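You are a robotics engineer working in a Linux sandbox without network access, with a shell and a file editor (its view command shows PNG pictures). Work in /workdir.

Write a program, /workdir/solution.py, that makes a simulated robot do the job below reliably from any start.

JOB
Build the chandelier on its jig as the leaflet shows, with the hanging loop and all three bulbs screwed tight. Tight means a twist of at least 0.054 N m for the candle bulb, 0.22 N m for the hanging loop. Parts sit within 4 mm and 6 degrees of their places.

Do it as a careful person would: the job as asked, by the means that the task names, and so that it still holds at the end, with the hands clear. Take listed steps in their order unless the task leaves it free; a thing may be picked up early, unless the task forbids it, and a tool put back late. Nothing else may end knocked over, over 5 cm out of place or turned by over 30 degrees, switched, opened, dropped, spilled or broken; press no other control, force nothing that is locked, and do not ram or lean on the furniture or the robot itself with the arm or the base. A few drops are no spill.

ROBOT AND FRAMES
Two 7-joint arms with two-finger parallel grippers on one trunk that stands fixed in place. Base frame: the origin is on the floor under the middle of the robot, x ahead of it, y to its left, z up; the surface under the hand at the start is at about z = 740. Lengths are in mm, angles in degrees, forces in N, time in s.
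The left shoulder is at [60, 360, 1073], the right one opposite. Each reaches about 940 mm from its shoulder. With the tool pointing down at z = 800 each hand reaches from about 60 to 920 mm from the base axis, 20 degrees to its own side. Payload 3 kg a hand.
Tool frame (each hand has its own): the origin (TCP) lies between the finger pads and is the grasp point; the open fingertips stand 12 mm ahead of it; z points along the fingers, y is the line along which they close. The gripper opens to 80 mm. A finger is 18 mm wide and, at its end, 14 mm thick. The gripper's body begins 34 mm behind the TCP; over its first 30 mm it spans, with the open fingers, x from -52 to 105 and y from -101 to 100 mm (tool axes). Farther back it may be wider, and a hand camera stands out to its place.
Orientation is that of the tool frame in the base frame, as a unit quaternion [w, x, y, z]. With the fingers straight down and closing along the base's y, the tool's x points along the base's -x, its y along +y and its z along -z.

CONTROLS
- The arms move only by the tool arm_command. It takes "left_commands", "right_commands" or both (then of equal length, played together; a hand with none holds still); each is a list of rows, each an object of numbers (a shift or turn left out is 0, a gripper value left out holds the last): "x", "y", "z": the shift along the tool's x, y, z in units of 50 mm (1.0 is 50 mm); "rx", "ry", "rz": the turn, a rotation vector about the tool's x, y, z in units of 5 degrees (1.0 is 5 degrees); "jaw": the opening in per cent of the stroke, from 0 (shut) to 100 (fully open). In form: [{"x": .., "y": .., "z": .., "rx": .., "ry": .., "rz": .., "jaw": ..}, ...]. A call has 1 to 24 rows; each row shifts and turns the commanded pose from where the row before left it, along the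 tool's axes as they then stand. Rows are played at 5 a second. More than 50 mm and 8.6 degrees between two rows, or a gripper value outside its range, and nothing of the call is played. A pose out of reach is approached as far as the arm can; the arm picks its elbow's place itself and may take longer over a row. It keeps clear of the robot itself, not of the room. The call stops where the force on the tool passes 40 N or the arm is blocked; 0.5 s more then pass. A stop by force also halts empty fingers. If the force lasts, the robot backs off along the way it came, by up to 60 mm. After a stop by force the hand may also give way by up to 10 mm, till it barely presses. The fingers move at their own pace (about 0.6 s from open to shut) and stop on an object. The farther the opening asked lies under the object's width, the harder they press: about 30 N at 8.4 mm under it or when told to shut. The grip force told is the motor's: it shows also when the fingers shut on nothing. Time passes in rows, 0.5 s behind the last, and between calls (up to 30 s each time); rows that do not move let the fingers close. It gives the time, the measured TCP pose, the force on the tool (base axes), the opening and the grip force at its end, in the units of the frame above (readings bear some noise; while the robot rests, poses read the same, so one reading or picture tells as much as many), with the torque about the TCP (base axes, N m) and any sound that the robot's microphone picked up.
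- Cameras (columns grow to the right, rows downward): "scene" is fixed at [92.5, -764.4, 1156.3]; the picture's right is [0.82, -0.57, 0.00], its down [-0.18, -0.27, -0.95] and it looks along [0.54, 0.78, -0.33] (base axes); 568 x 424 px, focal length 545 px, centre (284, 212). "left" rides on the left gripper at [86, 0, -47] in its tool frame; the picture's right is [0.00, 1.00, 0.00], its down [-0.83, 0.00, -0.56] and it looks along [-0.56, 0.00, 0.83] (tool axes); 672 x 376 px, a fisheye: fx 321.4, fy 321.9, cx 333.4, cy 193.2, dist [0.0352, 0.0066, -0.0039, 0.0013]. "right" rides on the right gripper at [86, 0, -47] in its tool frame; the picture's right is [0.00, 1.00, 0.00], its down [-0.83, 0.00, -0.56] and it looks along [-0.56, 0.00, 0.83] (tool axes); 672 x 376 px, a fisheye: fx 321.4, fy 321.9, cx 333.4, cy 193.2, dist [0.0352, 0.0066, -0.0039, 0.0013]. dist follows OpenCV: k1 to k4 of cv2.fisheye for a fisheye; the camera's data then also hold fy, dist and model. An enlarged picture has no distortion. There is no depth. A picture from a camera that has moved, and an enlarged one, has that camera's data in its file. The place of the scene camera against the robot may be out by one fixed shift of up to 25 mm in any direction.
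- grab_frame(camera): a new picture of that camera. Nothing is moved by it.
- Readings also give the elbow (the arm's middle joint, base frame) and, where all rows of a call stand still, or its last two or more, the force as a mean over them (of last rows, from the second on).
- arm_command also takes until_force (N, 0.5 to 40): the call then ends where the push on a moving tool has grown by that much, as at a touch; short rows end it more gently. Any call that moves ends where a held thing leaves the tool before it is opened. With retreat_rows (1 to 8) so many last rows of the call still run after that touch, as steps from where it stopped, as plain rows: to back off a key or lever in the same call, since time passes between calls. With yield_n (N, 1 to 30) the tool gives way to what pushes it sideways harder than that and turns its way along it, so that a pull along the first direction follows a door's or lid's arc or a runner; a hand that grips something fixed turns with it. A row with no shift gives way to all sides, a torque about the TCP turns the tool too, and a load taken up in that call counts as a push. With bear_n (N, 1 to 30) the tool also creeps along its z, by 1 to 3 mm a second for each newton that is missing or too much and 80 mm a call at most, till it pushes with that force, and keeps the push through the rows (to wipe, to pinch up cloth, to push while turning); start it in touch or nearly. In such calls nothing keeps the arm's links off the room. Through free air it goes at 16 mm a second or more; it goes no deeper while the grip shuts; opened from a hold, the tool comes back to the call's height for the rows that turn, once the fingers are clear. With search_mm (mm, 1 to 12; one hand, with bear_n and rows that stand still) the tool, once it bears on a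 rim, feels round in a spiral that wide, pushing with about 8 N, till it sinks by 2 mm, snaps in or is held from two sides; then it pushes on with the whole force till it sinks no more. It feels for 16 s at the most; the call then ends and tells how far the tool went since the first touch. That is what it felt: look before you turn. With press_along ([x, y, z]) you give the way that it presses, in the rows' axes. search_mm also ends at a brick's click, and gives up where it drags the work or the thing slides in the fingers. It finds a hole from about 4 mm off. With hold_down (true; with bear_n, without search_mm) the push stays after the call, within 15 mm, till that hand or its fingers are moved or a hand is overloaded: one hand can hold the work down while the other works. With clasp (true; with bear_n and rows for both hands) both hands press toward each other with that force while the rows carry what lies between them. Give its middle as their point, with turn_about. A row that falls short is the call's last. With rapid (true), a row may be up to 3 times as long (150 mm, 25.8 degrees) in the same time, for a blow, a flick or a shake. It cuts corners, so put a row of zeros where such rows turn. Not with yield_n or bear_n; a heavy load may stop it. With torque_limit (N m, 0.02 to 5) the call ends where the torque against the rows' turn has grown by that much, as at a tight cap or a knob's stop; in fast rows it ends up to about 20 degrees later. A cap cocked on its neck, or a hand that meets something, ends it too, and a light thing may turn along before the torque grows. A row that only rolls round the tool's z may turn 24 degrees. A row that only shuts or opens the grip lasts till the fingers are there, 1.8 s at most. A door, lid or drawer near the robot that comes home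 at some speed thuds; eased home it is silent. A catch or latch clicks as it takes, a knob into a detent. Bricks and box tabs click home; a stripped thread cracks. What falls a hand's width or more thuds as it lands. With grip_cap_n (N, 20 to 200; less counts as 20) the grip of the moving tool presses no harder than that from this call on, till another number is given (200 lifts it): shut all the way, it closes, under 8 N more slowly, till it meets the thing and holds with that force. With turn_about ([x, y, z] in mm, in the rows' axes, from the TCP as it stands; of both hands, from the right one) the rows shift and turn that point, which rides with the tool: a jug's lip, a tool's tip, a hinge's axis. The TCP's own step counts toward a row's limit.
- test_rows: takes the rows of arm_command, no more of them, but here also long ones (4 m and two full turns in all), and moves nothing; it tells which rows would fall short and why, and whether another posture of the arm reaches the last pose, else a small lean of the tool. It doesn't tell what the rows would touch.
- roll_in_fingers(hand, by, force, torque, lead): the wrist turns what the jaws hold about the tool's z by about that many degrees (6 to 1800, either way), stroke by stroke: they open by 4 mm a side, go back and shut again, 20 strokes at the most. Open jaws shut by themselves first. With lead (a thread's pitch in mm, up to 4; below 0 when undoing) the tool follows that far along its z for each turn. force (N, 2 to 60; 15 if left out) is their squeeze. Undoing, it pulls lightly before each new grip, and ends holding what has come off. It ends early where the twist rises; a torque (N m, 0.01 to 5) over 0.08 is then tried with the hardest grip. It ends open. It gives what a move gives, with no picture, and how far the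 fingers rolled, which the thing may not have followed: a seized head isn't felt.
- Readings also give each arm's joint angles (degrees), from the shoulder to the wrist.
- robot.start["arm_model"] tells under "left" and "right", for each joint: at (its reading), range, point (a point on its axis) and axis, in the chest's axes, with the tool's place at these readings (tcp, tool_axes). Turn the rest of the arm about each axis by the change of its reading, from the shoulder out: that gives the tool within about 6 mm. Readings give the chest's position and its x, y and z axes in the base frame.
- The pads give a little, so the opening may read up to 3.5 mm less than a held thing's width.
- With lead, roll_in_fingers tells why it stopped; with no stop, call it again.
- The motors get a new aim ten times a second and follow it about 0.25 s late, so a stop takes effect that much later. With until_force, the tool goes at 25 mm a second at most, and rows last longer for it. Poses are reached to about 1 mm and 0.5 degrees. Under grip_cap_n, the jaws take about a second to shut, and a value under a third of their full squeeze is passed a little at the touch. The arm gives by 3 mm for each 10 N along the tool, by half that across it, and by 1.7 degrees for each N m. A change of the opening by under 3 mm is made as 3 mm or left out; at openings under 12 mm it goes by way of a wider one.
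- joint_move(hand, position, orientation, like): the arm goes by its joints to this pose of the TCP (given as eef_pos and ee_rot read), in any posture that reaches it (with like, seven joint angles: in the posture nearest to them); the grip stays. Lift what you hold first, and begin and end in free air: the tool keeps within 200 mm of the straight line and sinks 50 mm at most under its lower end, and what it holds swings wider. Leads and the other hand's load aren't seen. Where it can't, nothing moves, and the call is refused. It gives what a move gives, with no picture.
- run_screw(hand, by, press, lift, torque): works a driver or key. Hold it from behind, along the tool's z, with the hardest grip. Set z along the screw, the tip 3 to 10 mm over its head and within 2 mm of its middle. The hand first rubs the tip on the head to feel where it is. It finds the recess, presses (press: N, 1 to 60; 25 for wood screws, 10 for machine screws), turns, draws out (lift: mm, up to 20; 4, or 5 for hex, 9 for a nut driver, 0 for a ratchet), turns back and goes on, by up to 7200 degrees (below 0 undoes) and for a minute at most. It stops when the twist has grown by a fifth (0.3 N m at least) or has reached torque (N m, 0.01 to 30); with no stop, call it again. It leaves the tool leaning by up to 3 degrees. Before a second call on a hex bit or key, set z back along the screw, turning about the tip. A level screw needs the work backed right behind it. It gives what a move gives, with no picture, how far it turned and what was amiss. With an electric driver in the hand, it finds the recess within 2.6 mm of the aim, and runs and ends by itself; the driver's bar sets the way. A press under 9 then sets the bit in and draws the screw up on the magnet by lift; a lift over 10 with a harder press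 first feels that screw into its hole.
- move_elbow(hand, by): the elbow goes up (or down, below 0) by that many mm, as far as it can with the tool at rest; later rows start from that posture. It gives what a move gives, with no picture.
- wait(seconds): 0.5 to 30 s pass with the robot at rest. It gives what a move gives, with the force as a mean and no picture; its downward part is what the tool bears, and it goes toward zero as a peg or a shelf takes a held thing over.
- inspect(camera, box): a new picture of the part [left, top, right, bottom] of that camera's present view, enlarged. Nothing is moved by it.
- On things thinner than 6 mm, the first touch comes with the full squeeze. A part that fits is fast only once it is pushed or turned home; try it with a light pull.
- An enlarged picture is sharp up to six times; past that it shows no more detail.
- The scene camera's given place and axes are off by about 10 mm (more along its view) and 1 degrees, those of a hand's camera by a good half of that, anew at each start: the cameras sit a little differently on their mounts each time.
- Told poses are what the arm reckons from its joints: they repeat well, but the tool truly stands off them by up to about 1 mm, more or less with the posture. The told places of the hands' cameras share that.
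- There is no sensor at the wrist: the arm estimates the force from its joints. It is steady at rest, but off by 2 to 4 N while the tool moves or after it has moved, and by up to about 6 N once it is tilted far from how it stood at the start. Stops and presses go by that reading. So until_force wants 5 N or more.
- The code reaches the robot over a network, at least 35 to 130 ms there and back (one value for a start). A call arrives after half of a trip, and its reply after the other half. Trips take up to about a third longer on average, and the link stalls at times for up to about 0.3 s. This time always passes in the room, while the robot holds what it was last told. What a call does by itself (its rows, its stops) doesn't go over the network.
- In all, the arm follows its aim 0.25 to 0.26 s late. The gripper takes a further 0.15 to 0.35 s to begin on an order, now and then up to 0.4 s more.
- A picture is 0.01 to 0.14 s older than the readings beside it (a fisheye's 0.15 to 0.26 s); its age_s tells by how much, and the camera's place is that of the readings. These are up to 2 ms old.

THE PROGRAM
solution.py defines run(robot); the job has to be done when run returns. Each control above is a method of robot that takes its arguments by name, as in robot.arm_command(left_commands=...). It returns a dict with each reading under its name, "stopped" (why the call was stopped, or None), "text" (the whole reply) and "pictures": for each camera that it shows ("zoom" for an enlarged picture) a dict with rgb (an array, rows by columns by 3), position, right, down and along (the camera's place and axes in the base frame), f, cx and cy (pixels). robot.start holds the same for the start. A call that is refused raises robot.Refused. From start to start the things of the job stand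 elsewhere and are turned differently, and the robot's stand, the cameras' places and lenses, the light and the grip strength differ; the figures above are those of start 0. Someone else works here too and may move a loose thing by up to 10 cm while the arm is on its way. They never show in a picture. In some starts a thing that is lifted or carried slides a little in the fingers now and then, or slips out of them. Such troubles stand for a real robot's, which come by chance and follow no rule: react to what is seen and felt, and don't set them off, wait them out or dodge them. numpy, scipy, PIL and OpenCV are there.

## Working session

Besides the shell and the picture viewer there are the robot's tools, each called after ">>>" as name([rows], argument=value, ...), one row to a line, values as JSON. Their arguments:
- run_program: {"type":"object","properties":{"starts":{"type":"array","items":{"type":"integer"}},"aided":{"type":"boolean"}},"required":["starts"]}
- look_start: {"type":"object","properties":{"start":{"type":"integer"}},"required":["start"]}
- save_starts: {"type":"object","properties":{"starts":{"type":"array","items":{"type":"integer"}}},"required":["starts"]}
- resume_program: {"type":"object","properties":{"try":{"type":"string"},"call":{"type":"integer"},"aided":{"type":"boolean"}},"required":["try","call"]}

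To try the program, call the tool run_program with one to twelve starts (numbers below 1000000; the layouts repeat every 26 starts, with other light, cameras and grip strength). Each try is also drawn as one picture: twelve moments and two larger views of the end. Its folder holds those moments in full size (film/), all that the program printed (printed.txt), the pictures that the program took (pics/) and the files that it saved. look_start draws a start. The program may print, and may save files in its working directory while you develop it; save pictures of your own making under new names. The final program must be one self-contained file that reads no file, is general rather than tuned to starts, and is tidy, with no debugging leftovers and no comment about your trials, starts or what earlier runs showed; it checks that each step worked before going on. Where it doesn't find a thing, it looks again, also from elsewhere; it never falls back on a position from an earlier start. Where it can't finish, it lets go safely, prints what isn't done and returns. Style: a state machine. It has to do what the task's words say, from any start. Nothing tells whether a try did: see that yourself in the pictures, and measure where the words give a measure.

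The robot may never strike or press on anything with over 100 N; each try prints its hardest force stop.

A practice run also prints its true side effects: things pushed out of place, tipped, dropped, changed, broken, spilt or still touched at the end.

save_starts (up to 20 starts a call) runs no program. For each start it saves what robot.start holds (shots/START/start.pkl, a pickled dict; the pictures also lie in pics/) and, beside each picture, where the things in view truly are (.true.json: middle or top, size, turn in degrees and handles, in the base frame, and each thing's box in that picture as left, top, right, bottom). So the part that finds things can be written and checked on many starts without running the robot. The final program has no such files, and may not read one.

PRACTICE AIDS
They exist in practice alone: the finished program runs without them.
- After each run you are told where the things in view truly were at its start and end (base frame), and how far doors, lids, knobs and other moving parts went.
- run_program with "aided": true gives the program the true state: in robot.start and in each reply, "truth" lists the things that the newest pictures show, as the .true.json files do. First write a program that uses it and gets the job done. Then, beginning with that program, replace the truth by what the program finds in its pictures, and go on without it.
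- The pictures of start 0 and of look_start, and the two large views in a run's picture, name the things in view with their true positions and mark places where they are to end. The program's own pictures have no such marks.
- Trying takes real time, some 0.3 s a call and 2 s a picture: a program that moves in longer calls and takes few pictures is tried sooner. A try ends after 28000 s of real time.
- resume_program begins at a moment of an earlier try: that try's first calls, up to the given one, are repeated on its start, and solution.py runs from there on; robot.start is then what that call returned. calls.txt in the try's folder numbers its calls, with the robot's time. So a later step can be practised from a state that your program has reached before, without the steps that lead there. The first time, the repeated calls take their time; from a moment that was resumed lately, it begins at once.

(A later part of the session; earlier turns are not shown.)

```bash
cd /workdir; cat src/f_workshop.py src/h_planning.py
```

```text
# ---------------------------------------------------------------------------------------------
# The workshop: what is known of the table, and safe travel over it
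# ---------------------------------------------------------------------------------------------

TABLE = 740.0
UNSEEN_HEIGHT, TALLEST_PART = 275.0, 112.0
PARKING_OFFSET = 470.0
FIXTURES = ("hub", "rack", "strip", "leaflet")


class Seat:
    """A part's place in the chandelier.

    `offset` is the part's pose on its host, `depth` how far it slides on to get there, and
    `thread` how far it is screwed on from there. `home` is the seat's place as long as
    nothing has shifted within its play.
    """

    def __init__(self, kind, host, offset, depth, thread=0.0):
        self.kind, self.host, self.offset = kind, host, offset
        self.depth, self.thread = depth, thread
        self.part, self.done = None, False
        self.home = self.base.pose(offset.p)

    @property
    def base(self):
        return self.host.thing if isinstance(self.host, Seat) else self.host

    @property
    def goal(self):
        goal = self.base.pose * self.offset
        return Pose((*goal.p[:2], self.home[2]), goal.R)

    @property
    def thing(self):
        """The part that sits here, or a likeness of the one to come."""
        return self.part or Thing(self.kind, self.goal)

    def bears(self, pose):
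        """Whether a part in this pose is all the way down."""
        x, y, z = self.goal.inverse()(pose.p)
        return math.hypot(x, y) < 6 and abs(z + self.thread) < 3.2


def leaflet_steps(hub):
    """All seats in the order of the leaflet; of three alike, the farthest comes first."""
    def on_top(kind, host, height, top, thread=0.0):
        return Seat(kind, host, Pose(UP * (height + thread)), top - height - thread, thread)

    arms = [Seat("arm", hub, Pose((POCKET_RADIUS + ARM_SPAN) * heading(yaw) + 22.5 * UP, rot_z(yaw)), 20)
            for yaw in (0, 120, 240)]
    arms.sort(key=lambda seat: -seat.goal.p[0])
    stem = [on_top(kind, hub, height, STEM_TOP)
            for kind, height in (("cover", 72), ("column", 102), ("collar", 177))]
    loop = on_top("loop", hub, 200, STEM_TOP, 9.3)
    cups = [on_top("cup", arm, POST_SEAT, POST_TOP) for arm in arms]
    sleeves = [on_top("sleeve", arm, POST_SEAT + 4, POST_TOP) for arm in arms]
    bulbs = [on_top("bulb", arm, 99, POST_TOP, 8) for arm in arms]
    shades = [on_top("shade", cup, 3.5, 109) for cup in cups]
    return [*arms, *stem, loop, *cups, *sleeves, *bulbs, *shades]


class Workshop:
    def __init__(self, robot):
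        readings = dict(robot.start)
        self.arms = [Arm(robot, name, readings) for name in HANDS]
        self.things, self.seats = [], []
        self.hub = self.area = None
        self.floor = TABLE + UNSEEN_HEIGHT

    def lay_out(self):
        """Sets what follows from the survey: the seats, the table's extent and the arms' lanes."""
        self.seats = leaflet_steps(self.hub)
        self.floor = TABLE + TALLEST_PART
        self.area = Delaunay([thing.pose.p[:2] for thing in self.things])
        left, right = self.arms
        wall = max(left.shoulder[1] + 120, *(part.pose.p[1] + 140 for part in self.loose()))
        left.lane = (self.parking(right).p[1] + 125, wall)
        right.lane = (-np.inf, self.parking(left).p[1] - 125)

    def other(self, arm):
        return self.arms[1 - self.arms.index(arm)]

    def next_seat(self):
        return next((seat for seat in self.seats if not seat.done), None)

    def of_kind(self, kind):
        return [thing for thing in self.things if thing.kind == kind]

    def standing(self, *without):
        held = [arm.load for arm in self.arms]
        return [thing for thing in self.things if thing not in without and thing not in held]

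    def loose(self):
        seated = [seat.part for seat in self.seats]
        return [thing for thing in self.standing(*seated) if thing.kind not in FIXTURES]

    def around(self, thing):
        """The shapes and poses of the things that may hide this one."""
        held = [(arm.load.shape, arm.pose * arm.grip) for arm in self.arms
                if arm.load and arm.load is not thing]
        return held + [(other.shape, other.pose) for other in self.standing(thing)]

    def is_bare(self, places):
        """Whether no known thing takes up the table at these places."""
        clouds = [thing.surface(2.5) for thing in self.standing()]
        low = [cloud if thing.kind == "leaflet" else cloud[cloud[:, 2] < TABLE + 20]
               for thing, cloud in zip(self.standing(), clouds)]
        return Relief(TABLE, low).over(places, 2.5) < TABLE

    def relief(self, *extra):
        return Relief(self.floor, [*(thing.surface(2.5) for thing in self.standing()), *extra])

    def headroom(self, arm, pose):
        """How far the hand has to stay above this pose to be well clear of all things."""
        return max(0.0, self.relief().lifts(arm, [pose], arm.surface(), 22)[0])

    def parking(self, arm):
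        aside = self.hub.pose.p[1] + PARKING_OFFSET * arm.side if self.hub else 300 * arm.side
        return Pose((400, aside, TABLE + 340), tool_rotation(180))

    def park(self, arm):
        if not arm.parked:
            self.fly(arm, self.parking(arm))
            arm.parked = True

    def travel(self, arm, goal):
        """Takes the hand over all things to the goal, with the other hand out of the way."""
        self.park(self.other(arm))
        self.fly(arm, goal)

    def fly(self, arm, goal):
        arm.parked = False
        other = self.other(arm)
        for way in routes(arm, goal, self.relief(other.pose(other.surface()))):
            if arm.reaches([*way, goal]):
                for leg in np.array_split(way, math.ceil(len(way) / 14)):
                    arm.raise_elbow(20)
                    arm.move(*leg)
                arm.raise_elbow(4)
                near = goal.shifted(UP * min(70, way[-1].p[2] - goal.p[2]))
                return arm.move(near, *(near.toward(goal, share) for share in (0.4, 0.7, 0.9, 1, 1)))
        raise StepFailed(f"no way for the {arm.name} arm")
# ---------------------------------------------------------------------------------------------
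# Planning: which hand takes which part, how, and where to
# ---------------------------------------------------------------------------------------------

# Where a part is held: the height on its axis, and its width there. A standing part is held by
# its top. A lying one is held near its foot to be passed on. To be put aside it may also be held
# askew, by so many degrees.
Hold = namedtuple("Hold", "height width")
TOP_HOLDS = {"arm": Hold(101, 17), "cover": Hold(33.5, 24), "column": Hold(71, 22),
             "collar": Hold(14, 36), "loop": Hold(33, 34), "cup": Hold(15, 60),
             "sleeve": Hold(42, 25), "bulb": Hold(42, 32), "shade": Hold(96, 54)}
FOOT_HOLDS = {"arm": Hold(68, 17), "column": Hold(30, 22), "loop": Hold(7, 26),
              "sleeve": Hold(12, 25), "bulb": Hold(6, 11), "shade": Hold(55, 54)}
ASIDE_HOLDS = {"bulb": {Hold(42, 32): (0,), Hold(41, 35): (20, -20, 40, -40), Hold(32, 64): (90,)},
               "loop": {Hold(7, 26): (0,), Hold(33, 34): (0, 15, -15, 30, -30), Hold(25, 50): (90,)}}
AZIMUTHS = range(360, 0, -10)
TILTS = (0, 10, -10, 20, -20, 30, -30, 45)
DEEPEST_CONTACT = 7.0

# A grasp: tool poses for one hold with their costs, and the grips in which it leads to the seat.
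Grasp = namedtuple("Grasp", "hold tools costs grips")
Choice = namedtuple("Choice", "cost tool drop", defaults=(np.inf, None, 0.0))
# A plan: `arm` takes `part` at `tool`, and `placer` brings it in `grip` to a seat or to a spot.
Plan = namedtuple("Plan", "cost part arm hold tool placer grip spot",
                  defaults=(np.inf, *[None] * 7))


def opening_for(hold):
    return min(hold.width + 18, STROKE)


def tilt_cost(tilt):
    return 0.07 * abs(tilt) + 0.002 * tilt ** 2


def best_of(costs, tools, drops=None):
    best = int(np.argmin(costs))
    return Choice(costs[best], tools[best], 0.0 if drops is None else drops[best])


def lowest_fingertip(rotation, width):
    corners = np.array(list(product((-9.5, 9.5), (-width / 2 - 14, width / 2 + 14), [12])))
    return (corners @ rotation[2]).min()


@lru_cache(maxsize=None)
def top_grip(kind, azimuth, tilt):
    """The pose, in the tool's frame, of a part that is held by its top."""
    rotation = tool_rotation(azimuth, tilt)
    height = max(TOP_HOLDS[kind].height, 2.5 - lowest_fingertip(rotation, 0))
    return Pose(UP * height, rotation).inverse()


def rising_way(tool):
    """The most upward direction that stays midway between the fingers."""
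    return across(UP, tool.R[:, 1])


def top_grasps(part):
    kind, stand = part.kind, Pose(part.pose.p, rot_z(bearing(part.pose.R[:, 0])))
    groups = [(AZIMUTHS, 0)] if kind != "loop" else [((0, 180), 0)]
    if kind == "arm":
        groups = [([side + skew], abs(skew) / 8) for side in (90, 270) for skew in (0, 30, -30, 60, -60)]
    for tilt, (azimuths, cost) in product(TILTS, groups):
        tools = [stand * top_grip(kind, azimuth, tilt).inverse() for azimuth in azimuths]
        yield Grasp(TOP_HOLDS[kind], tools, np.full(len(tools), cost + tilt_cost(tilt)),
                    [top_grip(kind, azimuths[0], tilt)])


def side_grasp(part, hold, skews, flips, tilts, grips):
    """Tool poses round a lying part, each as deep as the table allows or a little higher."""
    centre, tools, costs = part.pose(UP * hold.height), [], []
    for skew, flip, tilt, lean in product(skews, flips, tilts, (0, 12, -12, 24, -24)):
        azimuth = bearing(-part.pose.axis) + skew + flip
        tool = Pose(centre, turn(lean * heading(azimuth)) @ tool_rotation(azimuth, tilt))
        way = rising_way(tool)
        least = (TABLE + 2 - centre[2] - lowest_fingertip(tool.R, opening_for(hold))) / way[2]
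        for rise in np.arange(max(least, 0), DEEPEST_CONTACT, 3):
            tools.append(tool.shifted(way * rise))
            costs.append(tilt_cost(tilt) + 2 * tilt_cost(lean) + min(abs(skew) / 6, 6) + 0.1 * rise ** 2)
    return Grasp(hold, tools, np.array(costs), grips)


def grasps(part):
    kind = part.kind
    if is_upright(part.pose):
        return list(top_grasps(part))
    if kind not in FOOT_HOLDS:
        return []
    under = 90 * round(bearing(-part.pose.R[2]) / 90) if kind == "arm" else 0
    taken = [top_grip(kind, under, tilt) for tilt in (0, 10)]
    found = [side_grasp(part, FOOT_HOLDS[kind], [0], [0], (0, -12, -24), taken)]
    found += [side_grasp(part, hold, skews, (0, 180), (0, 15, -15, 30, -30), [])
              for hold, skews in ASIDE_HOLDS.get(kind, {FOOT_HOLDS[kind]: (0,)}).items()]
    return [grasp for grasp in found if grasp.tools]


def free_turns(costs):
    """For each step of a clockwise round, how many steps on from it are roomy as well."""
    ahead = np.array([np.roll(costs < 8, -step) for step in range(len(costs))])
    return np.maximum(np.cumprod(ahead, 0).sum(0) - 1, 0)


class Scene:
    """The table as it is or as it will be, for costing the hand's poses."""

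    def __init__(self, shop, things, seat=None):
        self.shop, self.seat = shop, seat
        self.relief = Relief(TABLE, [thing.surface(2.5) for thing in things])
        self.seatings = {}
        if seat:
            under = [thing for thing in things if flat_distance(thing.pose.p, seat.goal.p) < 6]
            self.under = Relief(0, [thing.surface(2) for thing in under])
            self.around = Relief(TABLE, [thing.surface(2.5) for thing in things if thing not in under])

    def holding(self, arm, hold, tools, costs=0.0):
        """The best of these tool poses for taking a part up or putting it down."""
        costs = costs + self.relief.crowding(arm, tools, hand_surface(opening_for(hold)))
        raised = [tool.shifted(UP * (TALLEST_PART + 25)) for tool in tools]
        return best_of(costs + 0.2 * arm.strain(raised), tools)

    def setting(self, arm, hold, grip, spot):
        """The best tool pose for putting a part down at the spot."""
        turns = AZIMUTHS if is_upright(spot) and hold is not TOP_HOLDS["arm"] else [0]
        return self.holding(arm, hold, [spot * Pose(R=rot_z(yaw)) * grip.inverse() for yaw in turns])

    def seating(self, arm, grip):
        """The best tool pose for the part in its seat, and how far short of it to let go."""
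        if (arm, grip) not in self.seatings:
            seat, surface = self.seat, hand_surface(opening_for(TOP_HOLDS[self.seat.kind]))
            tools = [seat.goal * Pose(R=rot_z(azimuth)) * grip.inverse()
                     for azimuth in ([0] if seat.kind == "arm" else AZIMUTHS)]
            drops = np.maximum(self.under.lifts(arm, tools, surface, 3), 0)
            lowest = [tool.shifted(UP * drop) for tool, drop in zip(tools, drops)]
            costs = self.around.crowding(arm, lowest, surface)
            if seat.thread:
                costs = costs + 60 / (1 + free_turns(costs))
            costs += 0.2 * drops + 0.2 * arm.strain([tool.shifted(UP * (seat.depth + 45))
                                                           for tool in tools])
            costs[drops > np.clip(seat.depth - 25, 0, 30)] = np.inf
            self.seatings[arm, grip] = best_of(costs, tools, drops)
        return self.seatings[arm, grip]

    def pick(self, part, arms=None):
        """The best plan for just taking the part up."""
        best = Plan()
        for grasp, arm in product(grasps(part), arms or self.shop.arms):
            if grasp.costs.min() + 1 < best.cost:
                pick = self.holding(arm, *grasp[:3])
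                if pick.cost < best.cost:
                    best = Plan(pick.cost, part, arm, grasp.hold, pick.tool, arm)
        return best

    def delivery(self, part):
        """The best plan for bringing the part straight to the seat."""
        best = Plan()
        for grasp, arm in product(grasps(part), self.shop.arms):
            placer = arm if is_upright(part.pose) else self.shop.other(arm)
            for grip in grasp.grips if grasp.costs.min() + 2 < best.cost else ():
                onward = self.seating(placer, grip).cost
                if grasp.costs.min() + onward < best.cost:
                    pick = self.holding(arm, *grasp[:3])
                    if pick.cost + onward < best.cost:
                        best = Plan(pick.cost + onward, part, arm, grasp.hold, pick.tool, placer, grip)
        return best


class Planner:
    """Chooses the next move: a part to its seat, or a part out of the way or within reach."""
    MOST_MOVES = 4

    def __init__(self, shop):
        self.shop = shop
        self.verdicts = {}
        self.moves = Counter()

    def next_plan(self, seat):
        parts = [part for part in self.shop.loose() if part.kind == seat.kind]
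        awkward = [part for part in self.shop.loose() if part not in parts and self.in_the_way(part)]
        plan = next((plan for plan in self.options(seat, parts, awkward) if plan.part), None)
        if plan is None:
            raise CannotFinish(f"no hand can bring a {seat.kind} to its place")
        self.moves[plan.part] += plan.spot is not None
        return plan

    def options(self, seat, parts, awkward):
        """Plans in the order of preference: roomy ones before those that pass close by things."""
        limits = (TIGHT, 3 * TIGHT)
        for limit, part in product(limits, awkward):
            yield self.removal(part, limit)
        direct = min((self.scene([part], seat).delivery(part) for part in parts),
                     key=lambda plan: plan.cost)
        for limit in limits:
            if direct.cost < limit:
                yield direct
            for part in parts:
                yield self.unblocking(part, Scene.delivery, limit, seat)
            for part in parts:
                yield self.removal(part, limit)

    def scene(self, without, seat=None):
        return Scene(self.shop, self.shop.standing(*without), seat)

    def open_seats(self, kind):
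        return [seat for seat in self.shop.seats if seat.kind == kind and not seat.done]

    def built_before(self, seat):
        """The fixtures, and the chandelier as it stands when this seat's turn comes."""
        earlier = self.shop.seats[:self.shop.seats.index(seat)]
        fixtures = [thing for thing in self.shop.things if thing.kind in FIXTURES]
        return fixtures + [each.thing for each in earlier]

    def in_the_way(self, part):
        """Whether the growing chandelier would touch the part, or shut the hands out from it."""
        if self.verdicts.get(part, [None])[0] is not part.pose:
            whole = Relief(TABLE, [seat.thing.surface(2.5) for seat in self.shop.seats])
            later = Scene(self.shop, self.built_before(self.open_seats(part.kind)[-1]))
            covered = whole.over(part.surface(6), 9).max() > TABLE
            self.verdicts[part] = part.pose, covered or later.pick(part).cost >= TIGHT
        return self.verdicts[part][1]

    def removal(self, part, limit):
        """A plan that puts the part aside or else, first, a neighbour that hinders this."""
        plan = self.putting_aside(part, limit)
        return plan if plan.part else self.unblocking(part, Scene.pick, limit)

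    def unblocking(self, part, attempt, limit, seat=None):
        """A plan that puts aside a neighbour which hinders the attempt."""
        places = [part.pose.p, seat.goal.p] if seat else [part.pose.p]

        def works_without(things):
            return attempt(self.scene([part, *things], seat), part).cost < limit

        def distance(thing):
            return min(flat_distance(thing.pose.p, place) for place in places)

        near = sorted((thing for thing in self.shop.loose() if thing is not part and distance(thing) < 230),
                      key=lambda thing: distance(thing) - thing.surface(8)[:, 2].max())
        if works_without([]) or not works_without(near):
            return Plan()
        for thing in list(near[::-1]):
            if works_without([other for other in near if other is not thing]):
                near.remove(thing)
        plans = (self.putting_aside(thing, limit, places) for thing in near)
        return next((plan for plan in plans if plan.part), Plan())

    def spots(self, part, pose, avoid=()):
        """Free spots of the table for a part that rests in this pose, with costs; best first."""
        shop = self.shop
        places = table_places(shop, 25)
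        places = places[shop.area.find_simplex(places[:, :2]) >= 0]
        taken = shop.standing(part) + [seat.thing for seat in shop.seats]
        room = cKDTree(np.concatenate([thing.surface(8)[:, :2] for thing in taken]))
        size = np.ptp(pose(part.shape.surface(8))[:, :2], axis=0).max() / 2
        gaps = room.query(places[:, :2])[0] - size
        for place in avoid:
            gaps = np.minimum(gaps, np.linalg.norm((places - place)[:, :2], axis=1) - size - 130)
        shifts = (places - pose(part.shape.middle)) * (1, 1, 0)
        costs = 0.12 * np.maximum(110 - gaps, 0) + np.linalg.norm(shifts, axis=1) / 200
        return [(costs[i], pose.shifted(shifts[i])) for i in np.argsort(costs) if gaps[i] > 25]

    def putting_aside(self, part, limit, avoid=()):
        """The best plan that leaves the part where it can later be fetched from."""
        if self.moves[part] >= self.MOST_MOVES or (part.kind == "arm" and is_upright(part.pose)):
            return Plan()
        now, seats = self.scene([part]), self.open_seats(part.kind)
        seat = seats[0] if seats[0] is self.shop.next_seat() else seats[-1]
        picks = [plan for arm in self.shop.arms if (plan := now.pick(part, [arm])).cost < limit]
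        waiting = [each.kind for each in self.shop.seats[self.shop.seats.index(seat):]]
        others = [thing for thing in self.shop.loose() if thing.kind in waiting and thing is not part]
        later = Scene(self.shop, self.built_before(seat) + others, seat)
        best = Plan()
        for cost, spot in self.spots(part, part.pose, avoid) if picks else ():
            if cost + 12 > best.cost:
                break
            for yaw, plan in product([0] if is_upright(part.pose) else range(0, 360, 30), picks):
                turned = spot.turned(rot_z(yaw), spot(part.shape.middle))
                grip = plan.tool.inverse() * part.pose
                there = plan.cost + now.setting(plan.arm, plan.hold, grip, turned).cost
                if there < limit and cost + there + 2 < best.cost:
                    onward = later.delivery(Thing(part.kind, turned)).cost
                    if onward < limit and cost + there + onward < best.cost:
                        best = plan._replace(cost=cost + there + onward, spot=turned)
        return best
```

```bash
cd /workdir; cat src/i_handling.py src/j_screwing.py
```

```text
# ---------------------------------------------------------------------------------------------
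# Handling parts
# ---------------------------------------------------------------------------------------------

SEEN = 0.35
HOVER = 32.0
SIGHT_OFFSETS = {"arm": 0, "cover": 60, "cup": 35}


class PartLost(StepFailed):
    """A part is not where it was thought to be."""

    def __init__(self, part):
        super().__init__(f"the {part.kind} is not where it should be")
        self.part = part


def sight(shop, arm, thing, spread, search, points=None):
    """Measures a thing anew, in an enlarged picture of it or of some of its points."""
    points = thing.surface(8) if points is None else points
    view = arm.zoom(points, 6 + search)
    return fit_shape(thing.shape, [view], thing.pose, spread, Pose(points.mean(0)),
                     shop.around(thing), search)


def sight_loose(shop, arm, part):
    if is_upright(part.pose):
        spread = [4, 4, 0.7, 0, 0, 2 if part.kind in TURNED_PARTS else 0]
    else:
        spread = [4, 4, 1, 5, 5, 8]
    fit = sight(shop, arm, part, spread, 8)
    if fit.score < SEEN:
        raise PartLost(part)
    part.pose = fit.pose


def check_grip(shop, arm):
    """Measures how the part sits in the fingers; it may have slid."""
    part = arm.load
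    if not arm.holds():
        raise StepFailed(f"the {part.kind} has slipped out")
    part.pose = arm.pose * arm.grip
    view = arm.zoom(part.surface(8), 12)
    twist = 3 if part.kind in TURNED_PARTS or angle_between(part.pose.axis, arm.pose.axis) < 125 else 0
    firm, slid = (fit_shape(part.shape, [view], part.pose, spread, arm.pose, shop.around(part), search)
                  for spread, search in (([1.5, 0.7, 1, 1, 2, twist], 3), ([4, 0.7, 6, 2, 8, twist], 9)))
    fit = slid if slid.score > firm.score + 0.05 else firm
    if fit.score > 0.25:
        part.pose, arm.grip = fit.pose, arm.pose.inverse() * fit.pose


def home_in(arm, tool, way, distances):
    """Nears the tool pose in steps that each take out the error of the last."""
    for distance in distances:
        error = tool.shifted(way * distance) * arm.pose.inverse()
        if arm.feel(error * arm.aim, shift=12, until_force=12):
            raise StepFailed("the hand met something")


def close_on(arm, part, hold, tool, way):
    """Goes the last way to the tool pose, feeling for anything in between, and grips the part."""
    if arm.feel(arm.aim.shifted(tool.p - arm.pose.p), shift=5, until_force=8):
        if (arm.pose.p - tool.p) @ way > 2:
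            raise StepFailed(f"the fingers met something on the way to the {part.kind}")
        arm.feel(arm.aim.shifted(way))
    arm.jaw(0)
    if abs(arm.width + 1 - hold.width) > 4.5:
        arm.jaw(opening_for(hold))
        raise PartLost(part)
    arm.take(part)
    arm.grip.p[1] -= arm.grip(UP * hold.height)[1]


def fetch(shop, plan):
    arm, part, hold = plan.arm, plan.part, plan.hold
    arm.jaw(opening_for(hold))
    above = part.surface(8)[:, 2].max() + HOVER - plan.tool.p[2]
    shop.travel(arm, plan.tool.shifted(UP * above))
    before = part.pose
    sight_loose(shop, arm, part)
    centre = before(UP * hold.height)
    swing = turn_of(part.pose.R @ before.R.T)[2]
    tool = plan.tool.turned(rot_z(swing), centre).shifted((part.pose(UP * hold.height) - centre) * (1, 1, 0))
    if not np.isfinite(Scene(shop, shop.standing(part)).holding(arm, hold, [tool]).cost):
        raise StepFailed(f"there is no room for the hand at the {part.kind}")
    way = rising_way(tool)
    home_in(arm, tool, way, [above - 4, above - 10])
    close_on(arm, part, hold, tool, way)
    arm.move(arm.aim.shifted(UP * 35), shift=12)
    check_grip(shop, arm)


def let_go(shop, arm, part, width):
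    """Opens the fingers and lifts them above the part and whatever it sits on."""
    arm.jaw(width)
    arm.load = arm.grip = None
    top = max(thing.surface(8)[:, 2].max() for thing in shop.standing()
              if flat_distance(thing.pose.p, part.pose.p) < 6)
    clear = arm.aim.shifted(rising_way(arm.aim) * 20)
    clear = Pose((*clear.p[:2], max(top + HOVER, clear.p[2])), clear.R)
    arm.move(arm.aim.shifted(rising_way(arm.aim) * 20), clear, clear, shift=15)


def put_down(shop, arm, hold, spots):
    """Sets the held part down at the first of the spots that the hand can get to."""
    part, scene = arm.load, Scene(shop, shop.standing())
    choices = (scene.setting(arm, hold, arm.grip, spot.shifted(UP * 4)) for spot in spots)
    tool = next((choice.tool for choice in choices if np.isfinite(choice.cost)), None)
    if tool is None:
        raise StepFailed(f"there is no room to put the {part.kind} down")
    shop.travel(arm, tool.shifted(UP * 25))
    check_grip(shop, arm)
    arm.move(tool.shifted(UP * 10), shift=8)
    arm.feel(tool.shifted(-UP * 9), shift=2, until_force=5)
    held = arm.pose * arm.grip
    part.pose = resting(part.kind, nearest_rest(part.kind, held.R)).shifted(
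        vec(*held(LOOKS[part.kind].probe)[:2], TABLE))
    let_go(shop, arm, part, opening_for(hold))
    sight_loose(shop, arm, part)


def meeting_pose(shop, giver, taking):
    """Where the giver offers the part: both hands lean toward each other, low over the table."""
    taker, relief = shop.other(giver), Scene(shop, shop.standing()).relief
    down, apart = unit(UP + taking.axis), unit(taking.axis - UP)
    outward = heading(90 * giver.side)
    rotation = np.c_[-UP, outward, np.cross(-UP, outward)] @ np.array([down, apart, np.cross(down, apart)])
    places = [shop.hub.pose.p + place for place in product((-200, -150), (-150, -75, 0, 75, 150),
                                                          (110, 150, 190, 240, 300))]
    offers = [Pose(place, rot_y(pitch) @ rotation) for place, pitch in product(places, (0, -15))]
    costs = np.array([(offer.p[2] - TABLE) / 25 for offer in offers])
    for arm, hand in ((giver, Pose()), (taker, taking)):
        costs += 2 * np.max([relief.crowding(arm, [offer * hand * Pose(-UP * back) for offer in offers],
                                             arm.surface()) for back in range(0, 101, 20)], 0)
    if not np.isfinite(costs.min()):
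        raise StepFailed("there is no room for the hands to meet")
    return offers[int(np.argmin(costs))]


def hand_over(shop, giver, grip):
    """The other hand takes the held part by its top, in this grip."""
    taker, part = shop.other(giver), giver.load
    hold = TOP_HOLDS[part.kind]

    def taking():
        roll = 0 if part.kind in TURNED_PARTS else bearing(giver.grip.R[2])
        return giver.grip * Pose(R=rot_z(roll)) * grip.inverse()

    shop.park(taker)
    taker.jaw(opening_for(hold))
    shop.travel(giver, meeting_pose(shop, giver, taking()))
    check_grip(shop, giver)
    tool, back = giver.pose * taking(), part.pose.axis
    shop.fly(taker, tool.shifted(back * 100))
    taker.move(tool.shifted(back * 60), tool.shifted(back * 60), shift=20)
    view = taker.zoom(part.surface(8), 10)
    fit = fit_shape(part.shape, [view], part.pose, [2, 2, 2, 2, 2, 2], giver.pose,
                    [(fingers(giver.width), giver.pose)], 5)
    if fit.score < SEEN:
        raise StepFailed(f"the {taker.name} camera does not see the {part.kind}")
    part.pose, giver.grip = fit.pose, giver.pose.inverse() * fit.pose
    tool = giver.pose * taking()
    home_in(taker, tool, back, [48, 40])
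    try:
        close_on(taker, part, hold, tool, back)
    except StepFailed as failure:
        taker.move(tool.shifted(back * 60), shift=15)
        raise StepFailed(f"the {taker.name} hand did not get the {part.kind}") from failure
    giver.jaw(giver.width + 16)
    giver.load = giver.grip = None
    giver.move(giver.aim * Pose(-UP * 40), giver.aim * Pose(-UP * 100), shift=20)
    check_grip(shop, taker)


def holding_at(arm, goal):
    """The tool pose, nearest to the present one, that has the held part at the goal."""
    if arm.load.kind != "arm":
        now = arm.pose * arm.grip
        goal = Pose(goal.p, aligning(now.axis, goal.axis) @ now.R)
    return goal * arm.grip.inverse()


def sight_host(shop, arm, seat, tool):
    """Hovers over the seat, a wide part held off to one side, and measures what it goes on."""
    host, aside = seat.base, SIGHT_OFFSETS.get(seat.kind, 14)
    hover = tool.shifted(UP * (seat.depth + 22) - aside * heading(bearing(tool.R[:, 0])))
    lift = Scene(shop, shop.standing()).relief.lifts(arm, [hover], arm.surface(), 9)[0]
    shop.travel(arm, hover.shifted(UP * max(lift, 0)))
    check_grip(shop, arm)
    points = host.surface(5)
    if seat.kind != "shade":
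        mouth = seat.goal((-ARM_SPAN, 0, 35) if seat.kind == "arm" else UP * seat.depth)
        points = points[np.linalg.norm(points - mouth, axis=1) < (70 if seat.kind == "arm" else 45)]
    fit = sight(shop, arm, host, [2, 2, 0.4, 0.4, 0.4, 1 if seat.kind == "arm" else 0], 5, points)
    if fit.score > SEEN:
        host.pose = fit.pose
    arm.move(Pose((*holding_at(arm, seat.goal).p[:2], arm.aim.p[2]), arm.aim.R), shift=20)


def insert(shop, arm, seat):
    """Slides the held part on to its seat, as far as the hand can follow it."""
    choice = Scene(shop, shop.standing(), seat).seating(arm, arm.grip)
    if not np.isfinite(choice.cost):
        raise StepFailed(f"the {arm.name} hand cannot bring the {seat.kind} to its seat")
    arm.trying = choice.tool
    sight_host(shop, arm, seat, choice.tool)
    tool, way = holding_at(arm, seat.goal), seat.goal.axis

    def left():
        return (arm.pose.p - tool.p) @ way

    home_in(arm, tool, way, [seat.depth + gap for gap in (14, 8, 3)])
    lowest = choice.drop if choice.drop else -3
    for _ in range(3):
        end = arm.aim.shifted(-way * (left() - lowest))
        arm.feel(arm.aim.shifted(-way * min(10, left() - lowest)), end, shift=2.5, until_force=5)
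        if left() > choice.drop + 2.5 and (left() > seat.depth - 5 or seat.kind == "arm"):
            arm.play([{}] * 2, bear_n=5, search_mm=3, press_along=list(-way @ arm.pose.R))
            arm.aim = arm.pose
        if not arm.holds():
            raise StepFailed(f"the {seat.kind} has slipped out")
        if left() < choice.drop + 2.5:
            break
    if left() > max(choice.drop + 2.5, seat.depth - 25):
        raise StepFailed(f"the {seat.kind} does not go on")
    arm.load.pose = Pose(seat.goal.p, (arm.pose * arm.grip).R)


def check_seated(shop, arm, seat, part):
    """Makes sure that the part is down on its seat; a part that is stuck higher up is found."""
    goal = seat.goal.shifted(-seat.goal.axis * seat.thread)
    part.pose = Pose(goal.p, aligning(part.pose.axis, goal.axis) @ part.pose.R)
    spread = [2, 2, 2, 1, 1, 2 if part.kind in TURNED_PARTS else 0]
    fit = sight(shop, arm, part, spread, 5)
    if fit.score > SEEN and seat.bears(fit.pose):
        part.pose = fit.pose
        return
    heights = np.arange(0, seat.depth + seat.thread + 6, 6)
    view = arm.zoom(np.concatenate([part.surface(8), part.surface(8) + UP * heights[-1]]), 8)
    fit = max((fit_shape(part.shape, [view], part.pose.shifted(UP * height), spread, None,
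                         shop.around(part), 4) for height in heights), key=lambda fit: fit.score)
    if fit.score < SEEN + 0.1:
        raise PartLost(part)
    part.pose = fit.pose
    if not seat.bears(fit.pose):
        raise StepFailed(f"the {part.kind} is not down on its seat")
# ---------------------------------------------------------------------------------------------
# Screwing
# ---------------------------------------------------------------------------------------------

# A thread: the twist (N m) to read, degrees for each row, and where and how wide to grip the part.
# The twist lies above the one asked for by more than the error of its reading.
Thread = namedtuple("Thread", "twist swing hold opening")
THREADS = {"bulb": Thread(0.22, 8, Hold(42, 32), 48), "loop": Thread(0.38, 6, Hold(44, 6), 46)}
PITCH = 1.25


class Crank:
    """Turns a part on its thread, stroke by stroke, within the sweep that the hand has room for.

    The hand starts at the sweep's beginning, with the part in its fingers or between them.
    """

    def __init__(self, shop, arm, seat):
        self.arm, self.seat, self.part, self.thread = arm, seat, seat.part, THREADS[seat.kind]
        self.rotation, self.angle, self.turned = arm.aim.R, 0.0, 0.0
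        tools = [arm.aim.turned(rot_z(azimuth), self.part.pose.p) for azimuth in AZIMUTHS]
        costs = Scene(shop, shop.standing(), seat).around.crowding(arm, tools, hand_surface(50))
        self.sweep = 10.0 * free_turns(np.r_[0, costs[1:]])[0]
        if self.sweep < 20:
            raise StepFailed(f"there is no room to turn the {seat.kind}")

    def turn(self, angle, **options):
        """Turns the gripped part clockwise, following the thread; returns why it was stopped."""
        arm, start = self.arm, self.arm.aim
        steps = np.linspace(0, angle, math.ceil(angle / self.thread.swing - 0.01) + 1)[1:]
        poses = [start.turned(rot_z(-step), self.part.pose.p).shifted(-UP * PITCH * step / 360)
                 for step in steps]
        before = bearing(arm.pose.R[:, 0])
        stopped = arm.feel(*poses, swing=8.5, **options)
        angle -= wrap(angle - (before - bearing(arm.pose.R[:, 0])))
        self.angle, self.turned = self.angle + angle, self.turned + angle
        sunk = min(PITCH * self.turned / 360, self.seat.thread)
        self.part.pose = Pose((*self.part.pose.p[:2], self.seat.goal.p[2] - sunk),
                              rot_z(-angle) @ self.part.pose.R)
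        if stopped and "torque" not in stopped:
            raise StepFailed(f"the {self.part.kind} could not be turned: {stopped}")
        return stopped

    def twist(self):
        """The twist on the part; it reads true only after a clockwise turn."""
        return self.arm.read("moment")[2]

    def nip_up(self):
        """Turns on in small steps; tells whether the twist stays as high as it has to be."""
        readings = [self.twist()]
        while len(readings) < 8 or (len(readings) < 20 and max(readings[-3:]) > 0.15):
            self.turn(2)
            readings.append(self.twist())
            if sum(readings[-2:]) > 2 * self.thread.twist:
                return True
        return False

    def stroke(self, most):
        """One stroke; tells whether the part has come tight in it."""
        end, step = min(self.sweep, self.angle + most), 4
        while end - self.angle > 3:
            stopped = self.turn(min(end - self.angle, step), torque_limit=0.25)
            if (stopped or self.twist() > 0.2) and self.nip_up():
                return True
            step = 24 * self.thread.swing
        return False

    def centre(self):
        """Brings the chandelier's arm back to the middle of its play, by the gripped bulb."""
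        arm, sideways = self.arm, self.seat.base.pose.R[:, 1]
        error = sideways * ((self.seat.home - arm.pose.p) @ sideways)
        home_in(arm, arm.pose.shifted(error), UP, [0, 0])

    def regrip(self):
        """Opens, turns back and grips again: a bulb anywhere, the loop by its flat sides."""
        arm, hold = self.arm, self.thread.hold
        arm.jaw(self.thread.opening)
        arm.load = arm.grip = None
        start = 0.0
        if self.part.kind == "loop":
            start = (bearing(self.rotation[:, 1]) - bearing(self.part.pose.R[:, 0])) % 180
        centre = self.part.pose(UP * hold.height)
        angles = np.linspace(self.angle, start, math.ceil(abs(self.angle - start) / 8) + 2)
        arm.move(*(Pose(centre, rot_z(-angle) @ self.rotation) for angle in angles), swing=8.5)
        home_in(arm, arm.aim, UP, [0])
        self.angle = start
        arm.jaw(0)
        if abs(arm.width + 1 - hold.width) > 4.5:
            raise StepFailed(f"the fingers did not get the {self.part.kind}")


def reach_round(shop, seat):
    """Brings an open hand round a part that stands on its thread; returns that arm."""
    scene, thread = Scene(shop, shop.standing(), seat), THREADS[seat.kind]
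    choice, arm = min(((scene.seating(arm, top_grip(seat.kind, 0, tilt)), arm)
                       for arm, tilt in product(shop.arms, (0, 10))), key=lambda pair: pair[0].cost)
    if not np.isfinite(choice.cost):
        raise CannotFinish(f"no hand can turn the {seat.kind}")
    arm.trying = choice.tool
    arm.jaw(thread.opening)
    shop.travel(arm, choice.tool.shifted(UP * 55))
    fit = sight(shop, arm, seat.part, [1, 1, 4, 2, 2, 10 if seat.kind == "loop" else 0], 8)
    if fit.score < SEEN:
        raise PartLost(seat.part)
    seat.part.pose = fit.pose
    if arm.feel(Pose(fit.pose(UP * thread.hold.height), choice.tool.R), shift=5, until_force=8):
        raise StepFailed(f"the fingers met something on the way to the {seat.kind}")
    return arm


def screw_tight(shop, seat):
    """Screws the part down on its seat until it is tight; returns the arm that did it."""
    thread = THREADS[seat.kind]
    arm = next((arm for arm in shop.arms if arm.load), None) or reach_round(shop, seat)
    try:
        crank = Crank(shop, arm, seat)
        if arm.load:
            arm.feel(arm.aim.shifted(-UP))
            crank.stroke(120)
        while crank.turned < 360 * (1.5 * seat.thread / PITCH + 1):
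            crank.regrip()
            if crank.stroke(360):
                if seat.kind == "bulb":
                    crank.centre()
                return arm
        raise StepFailed(f"the {seat.kind} does not come tight")
    finally:
        let_go(shop, arm, seat.part, thread.opening)
```

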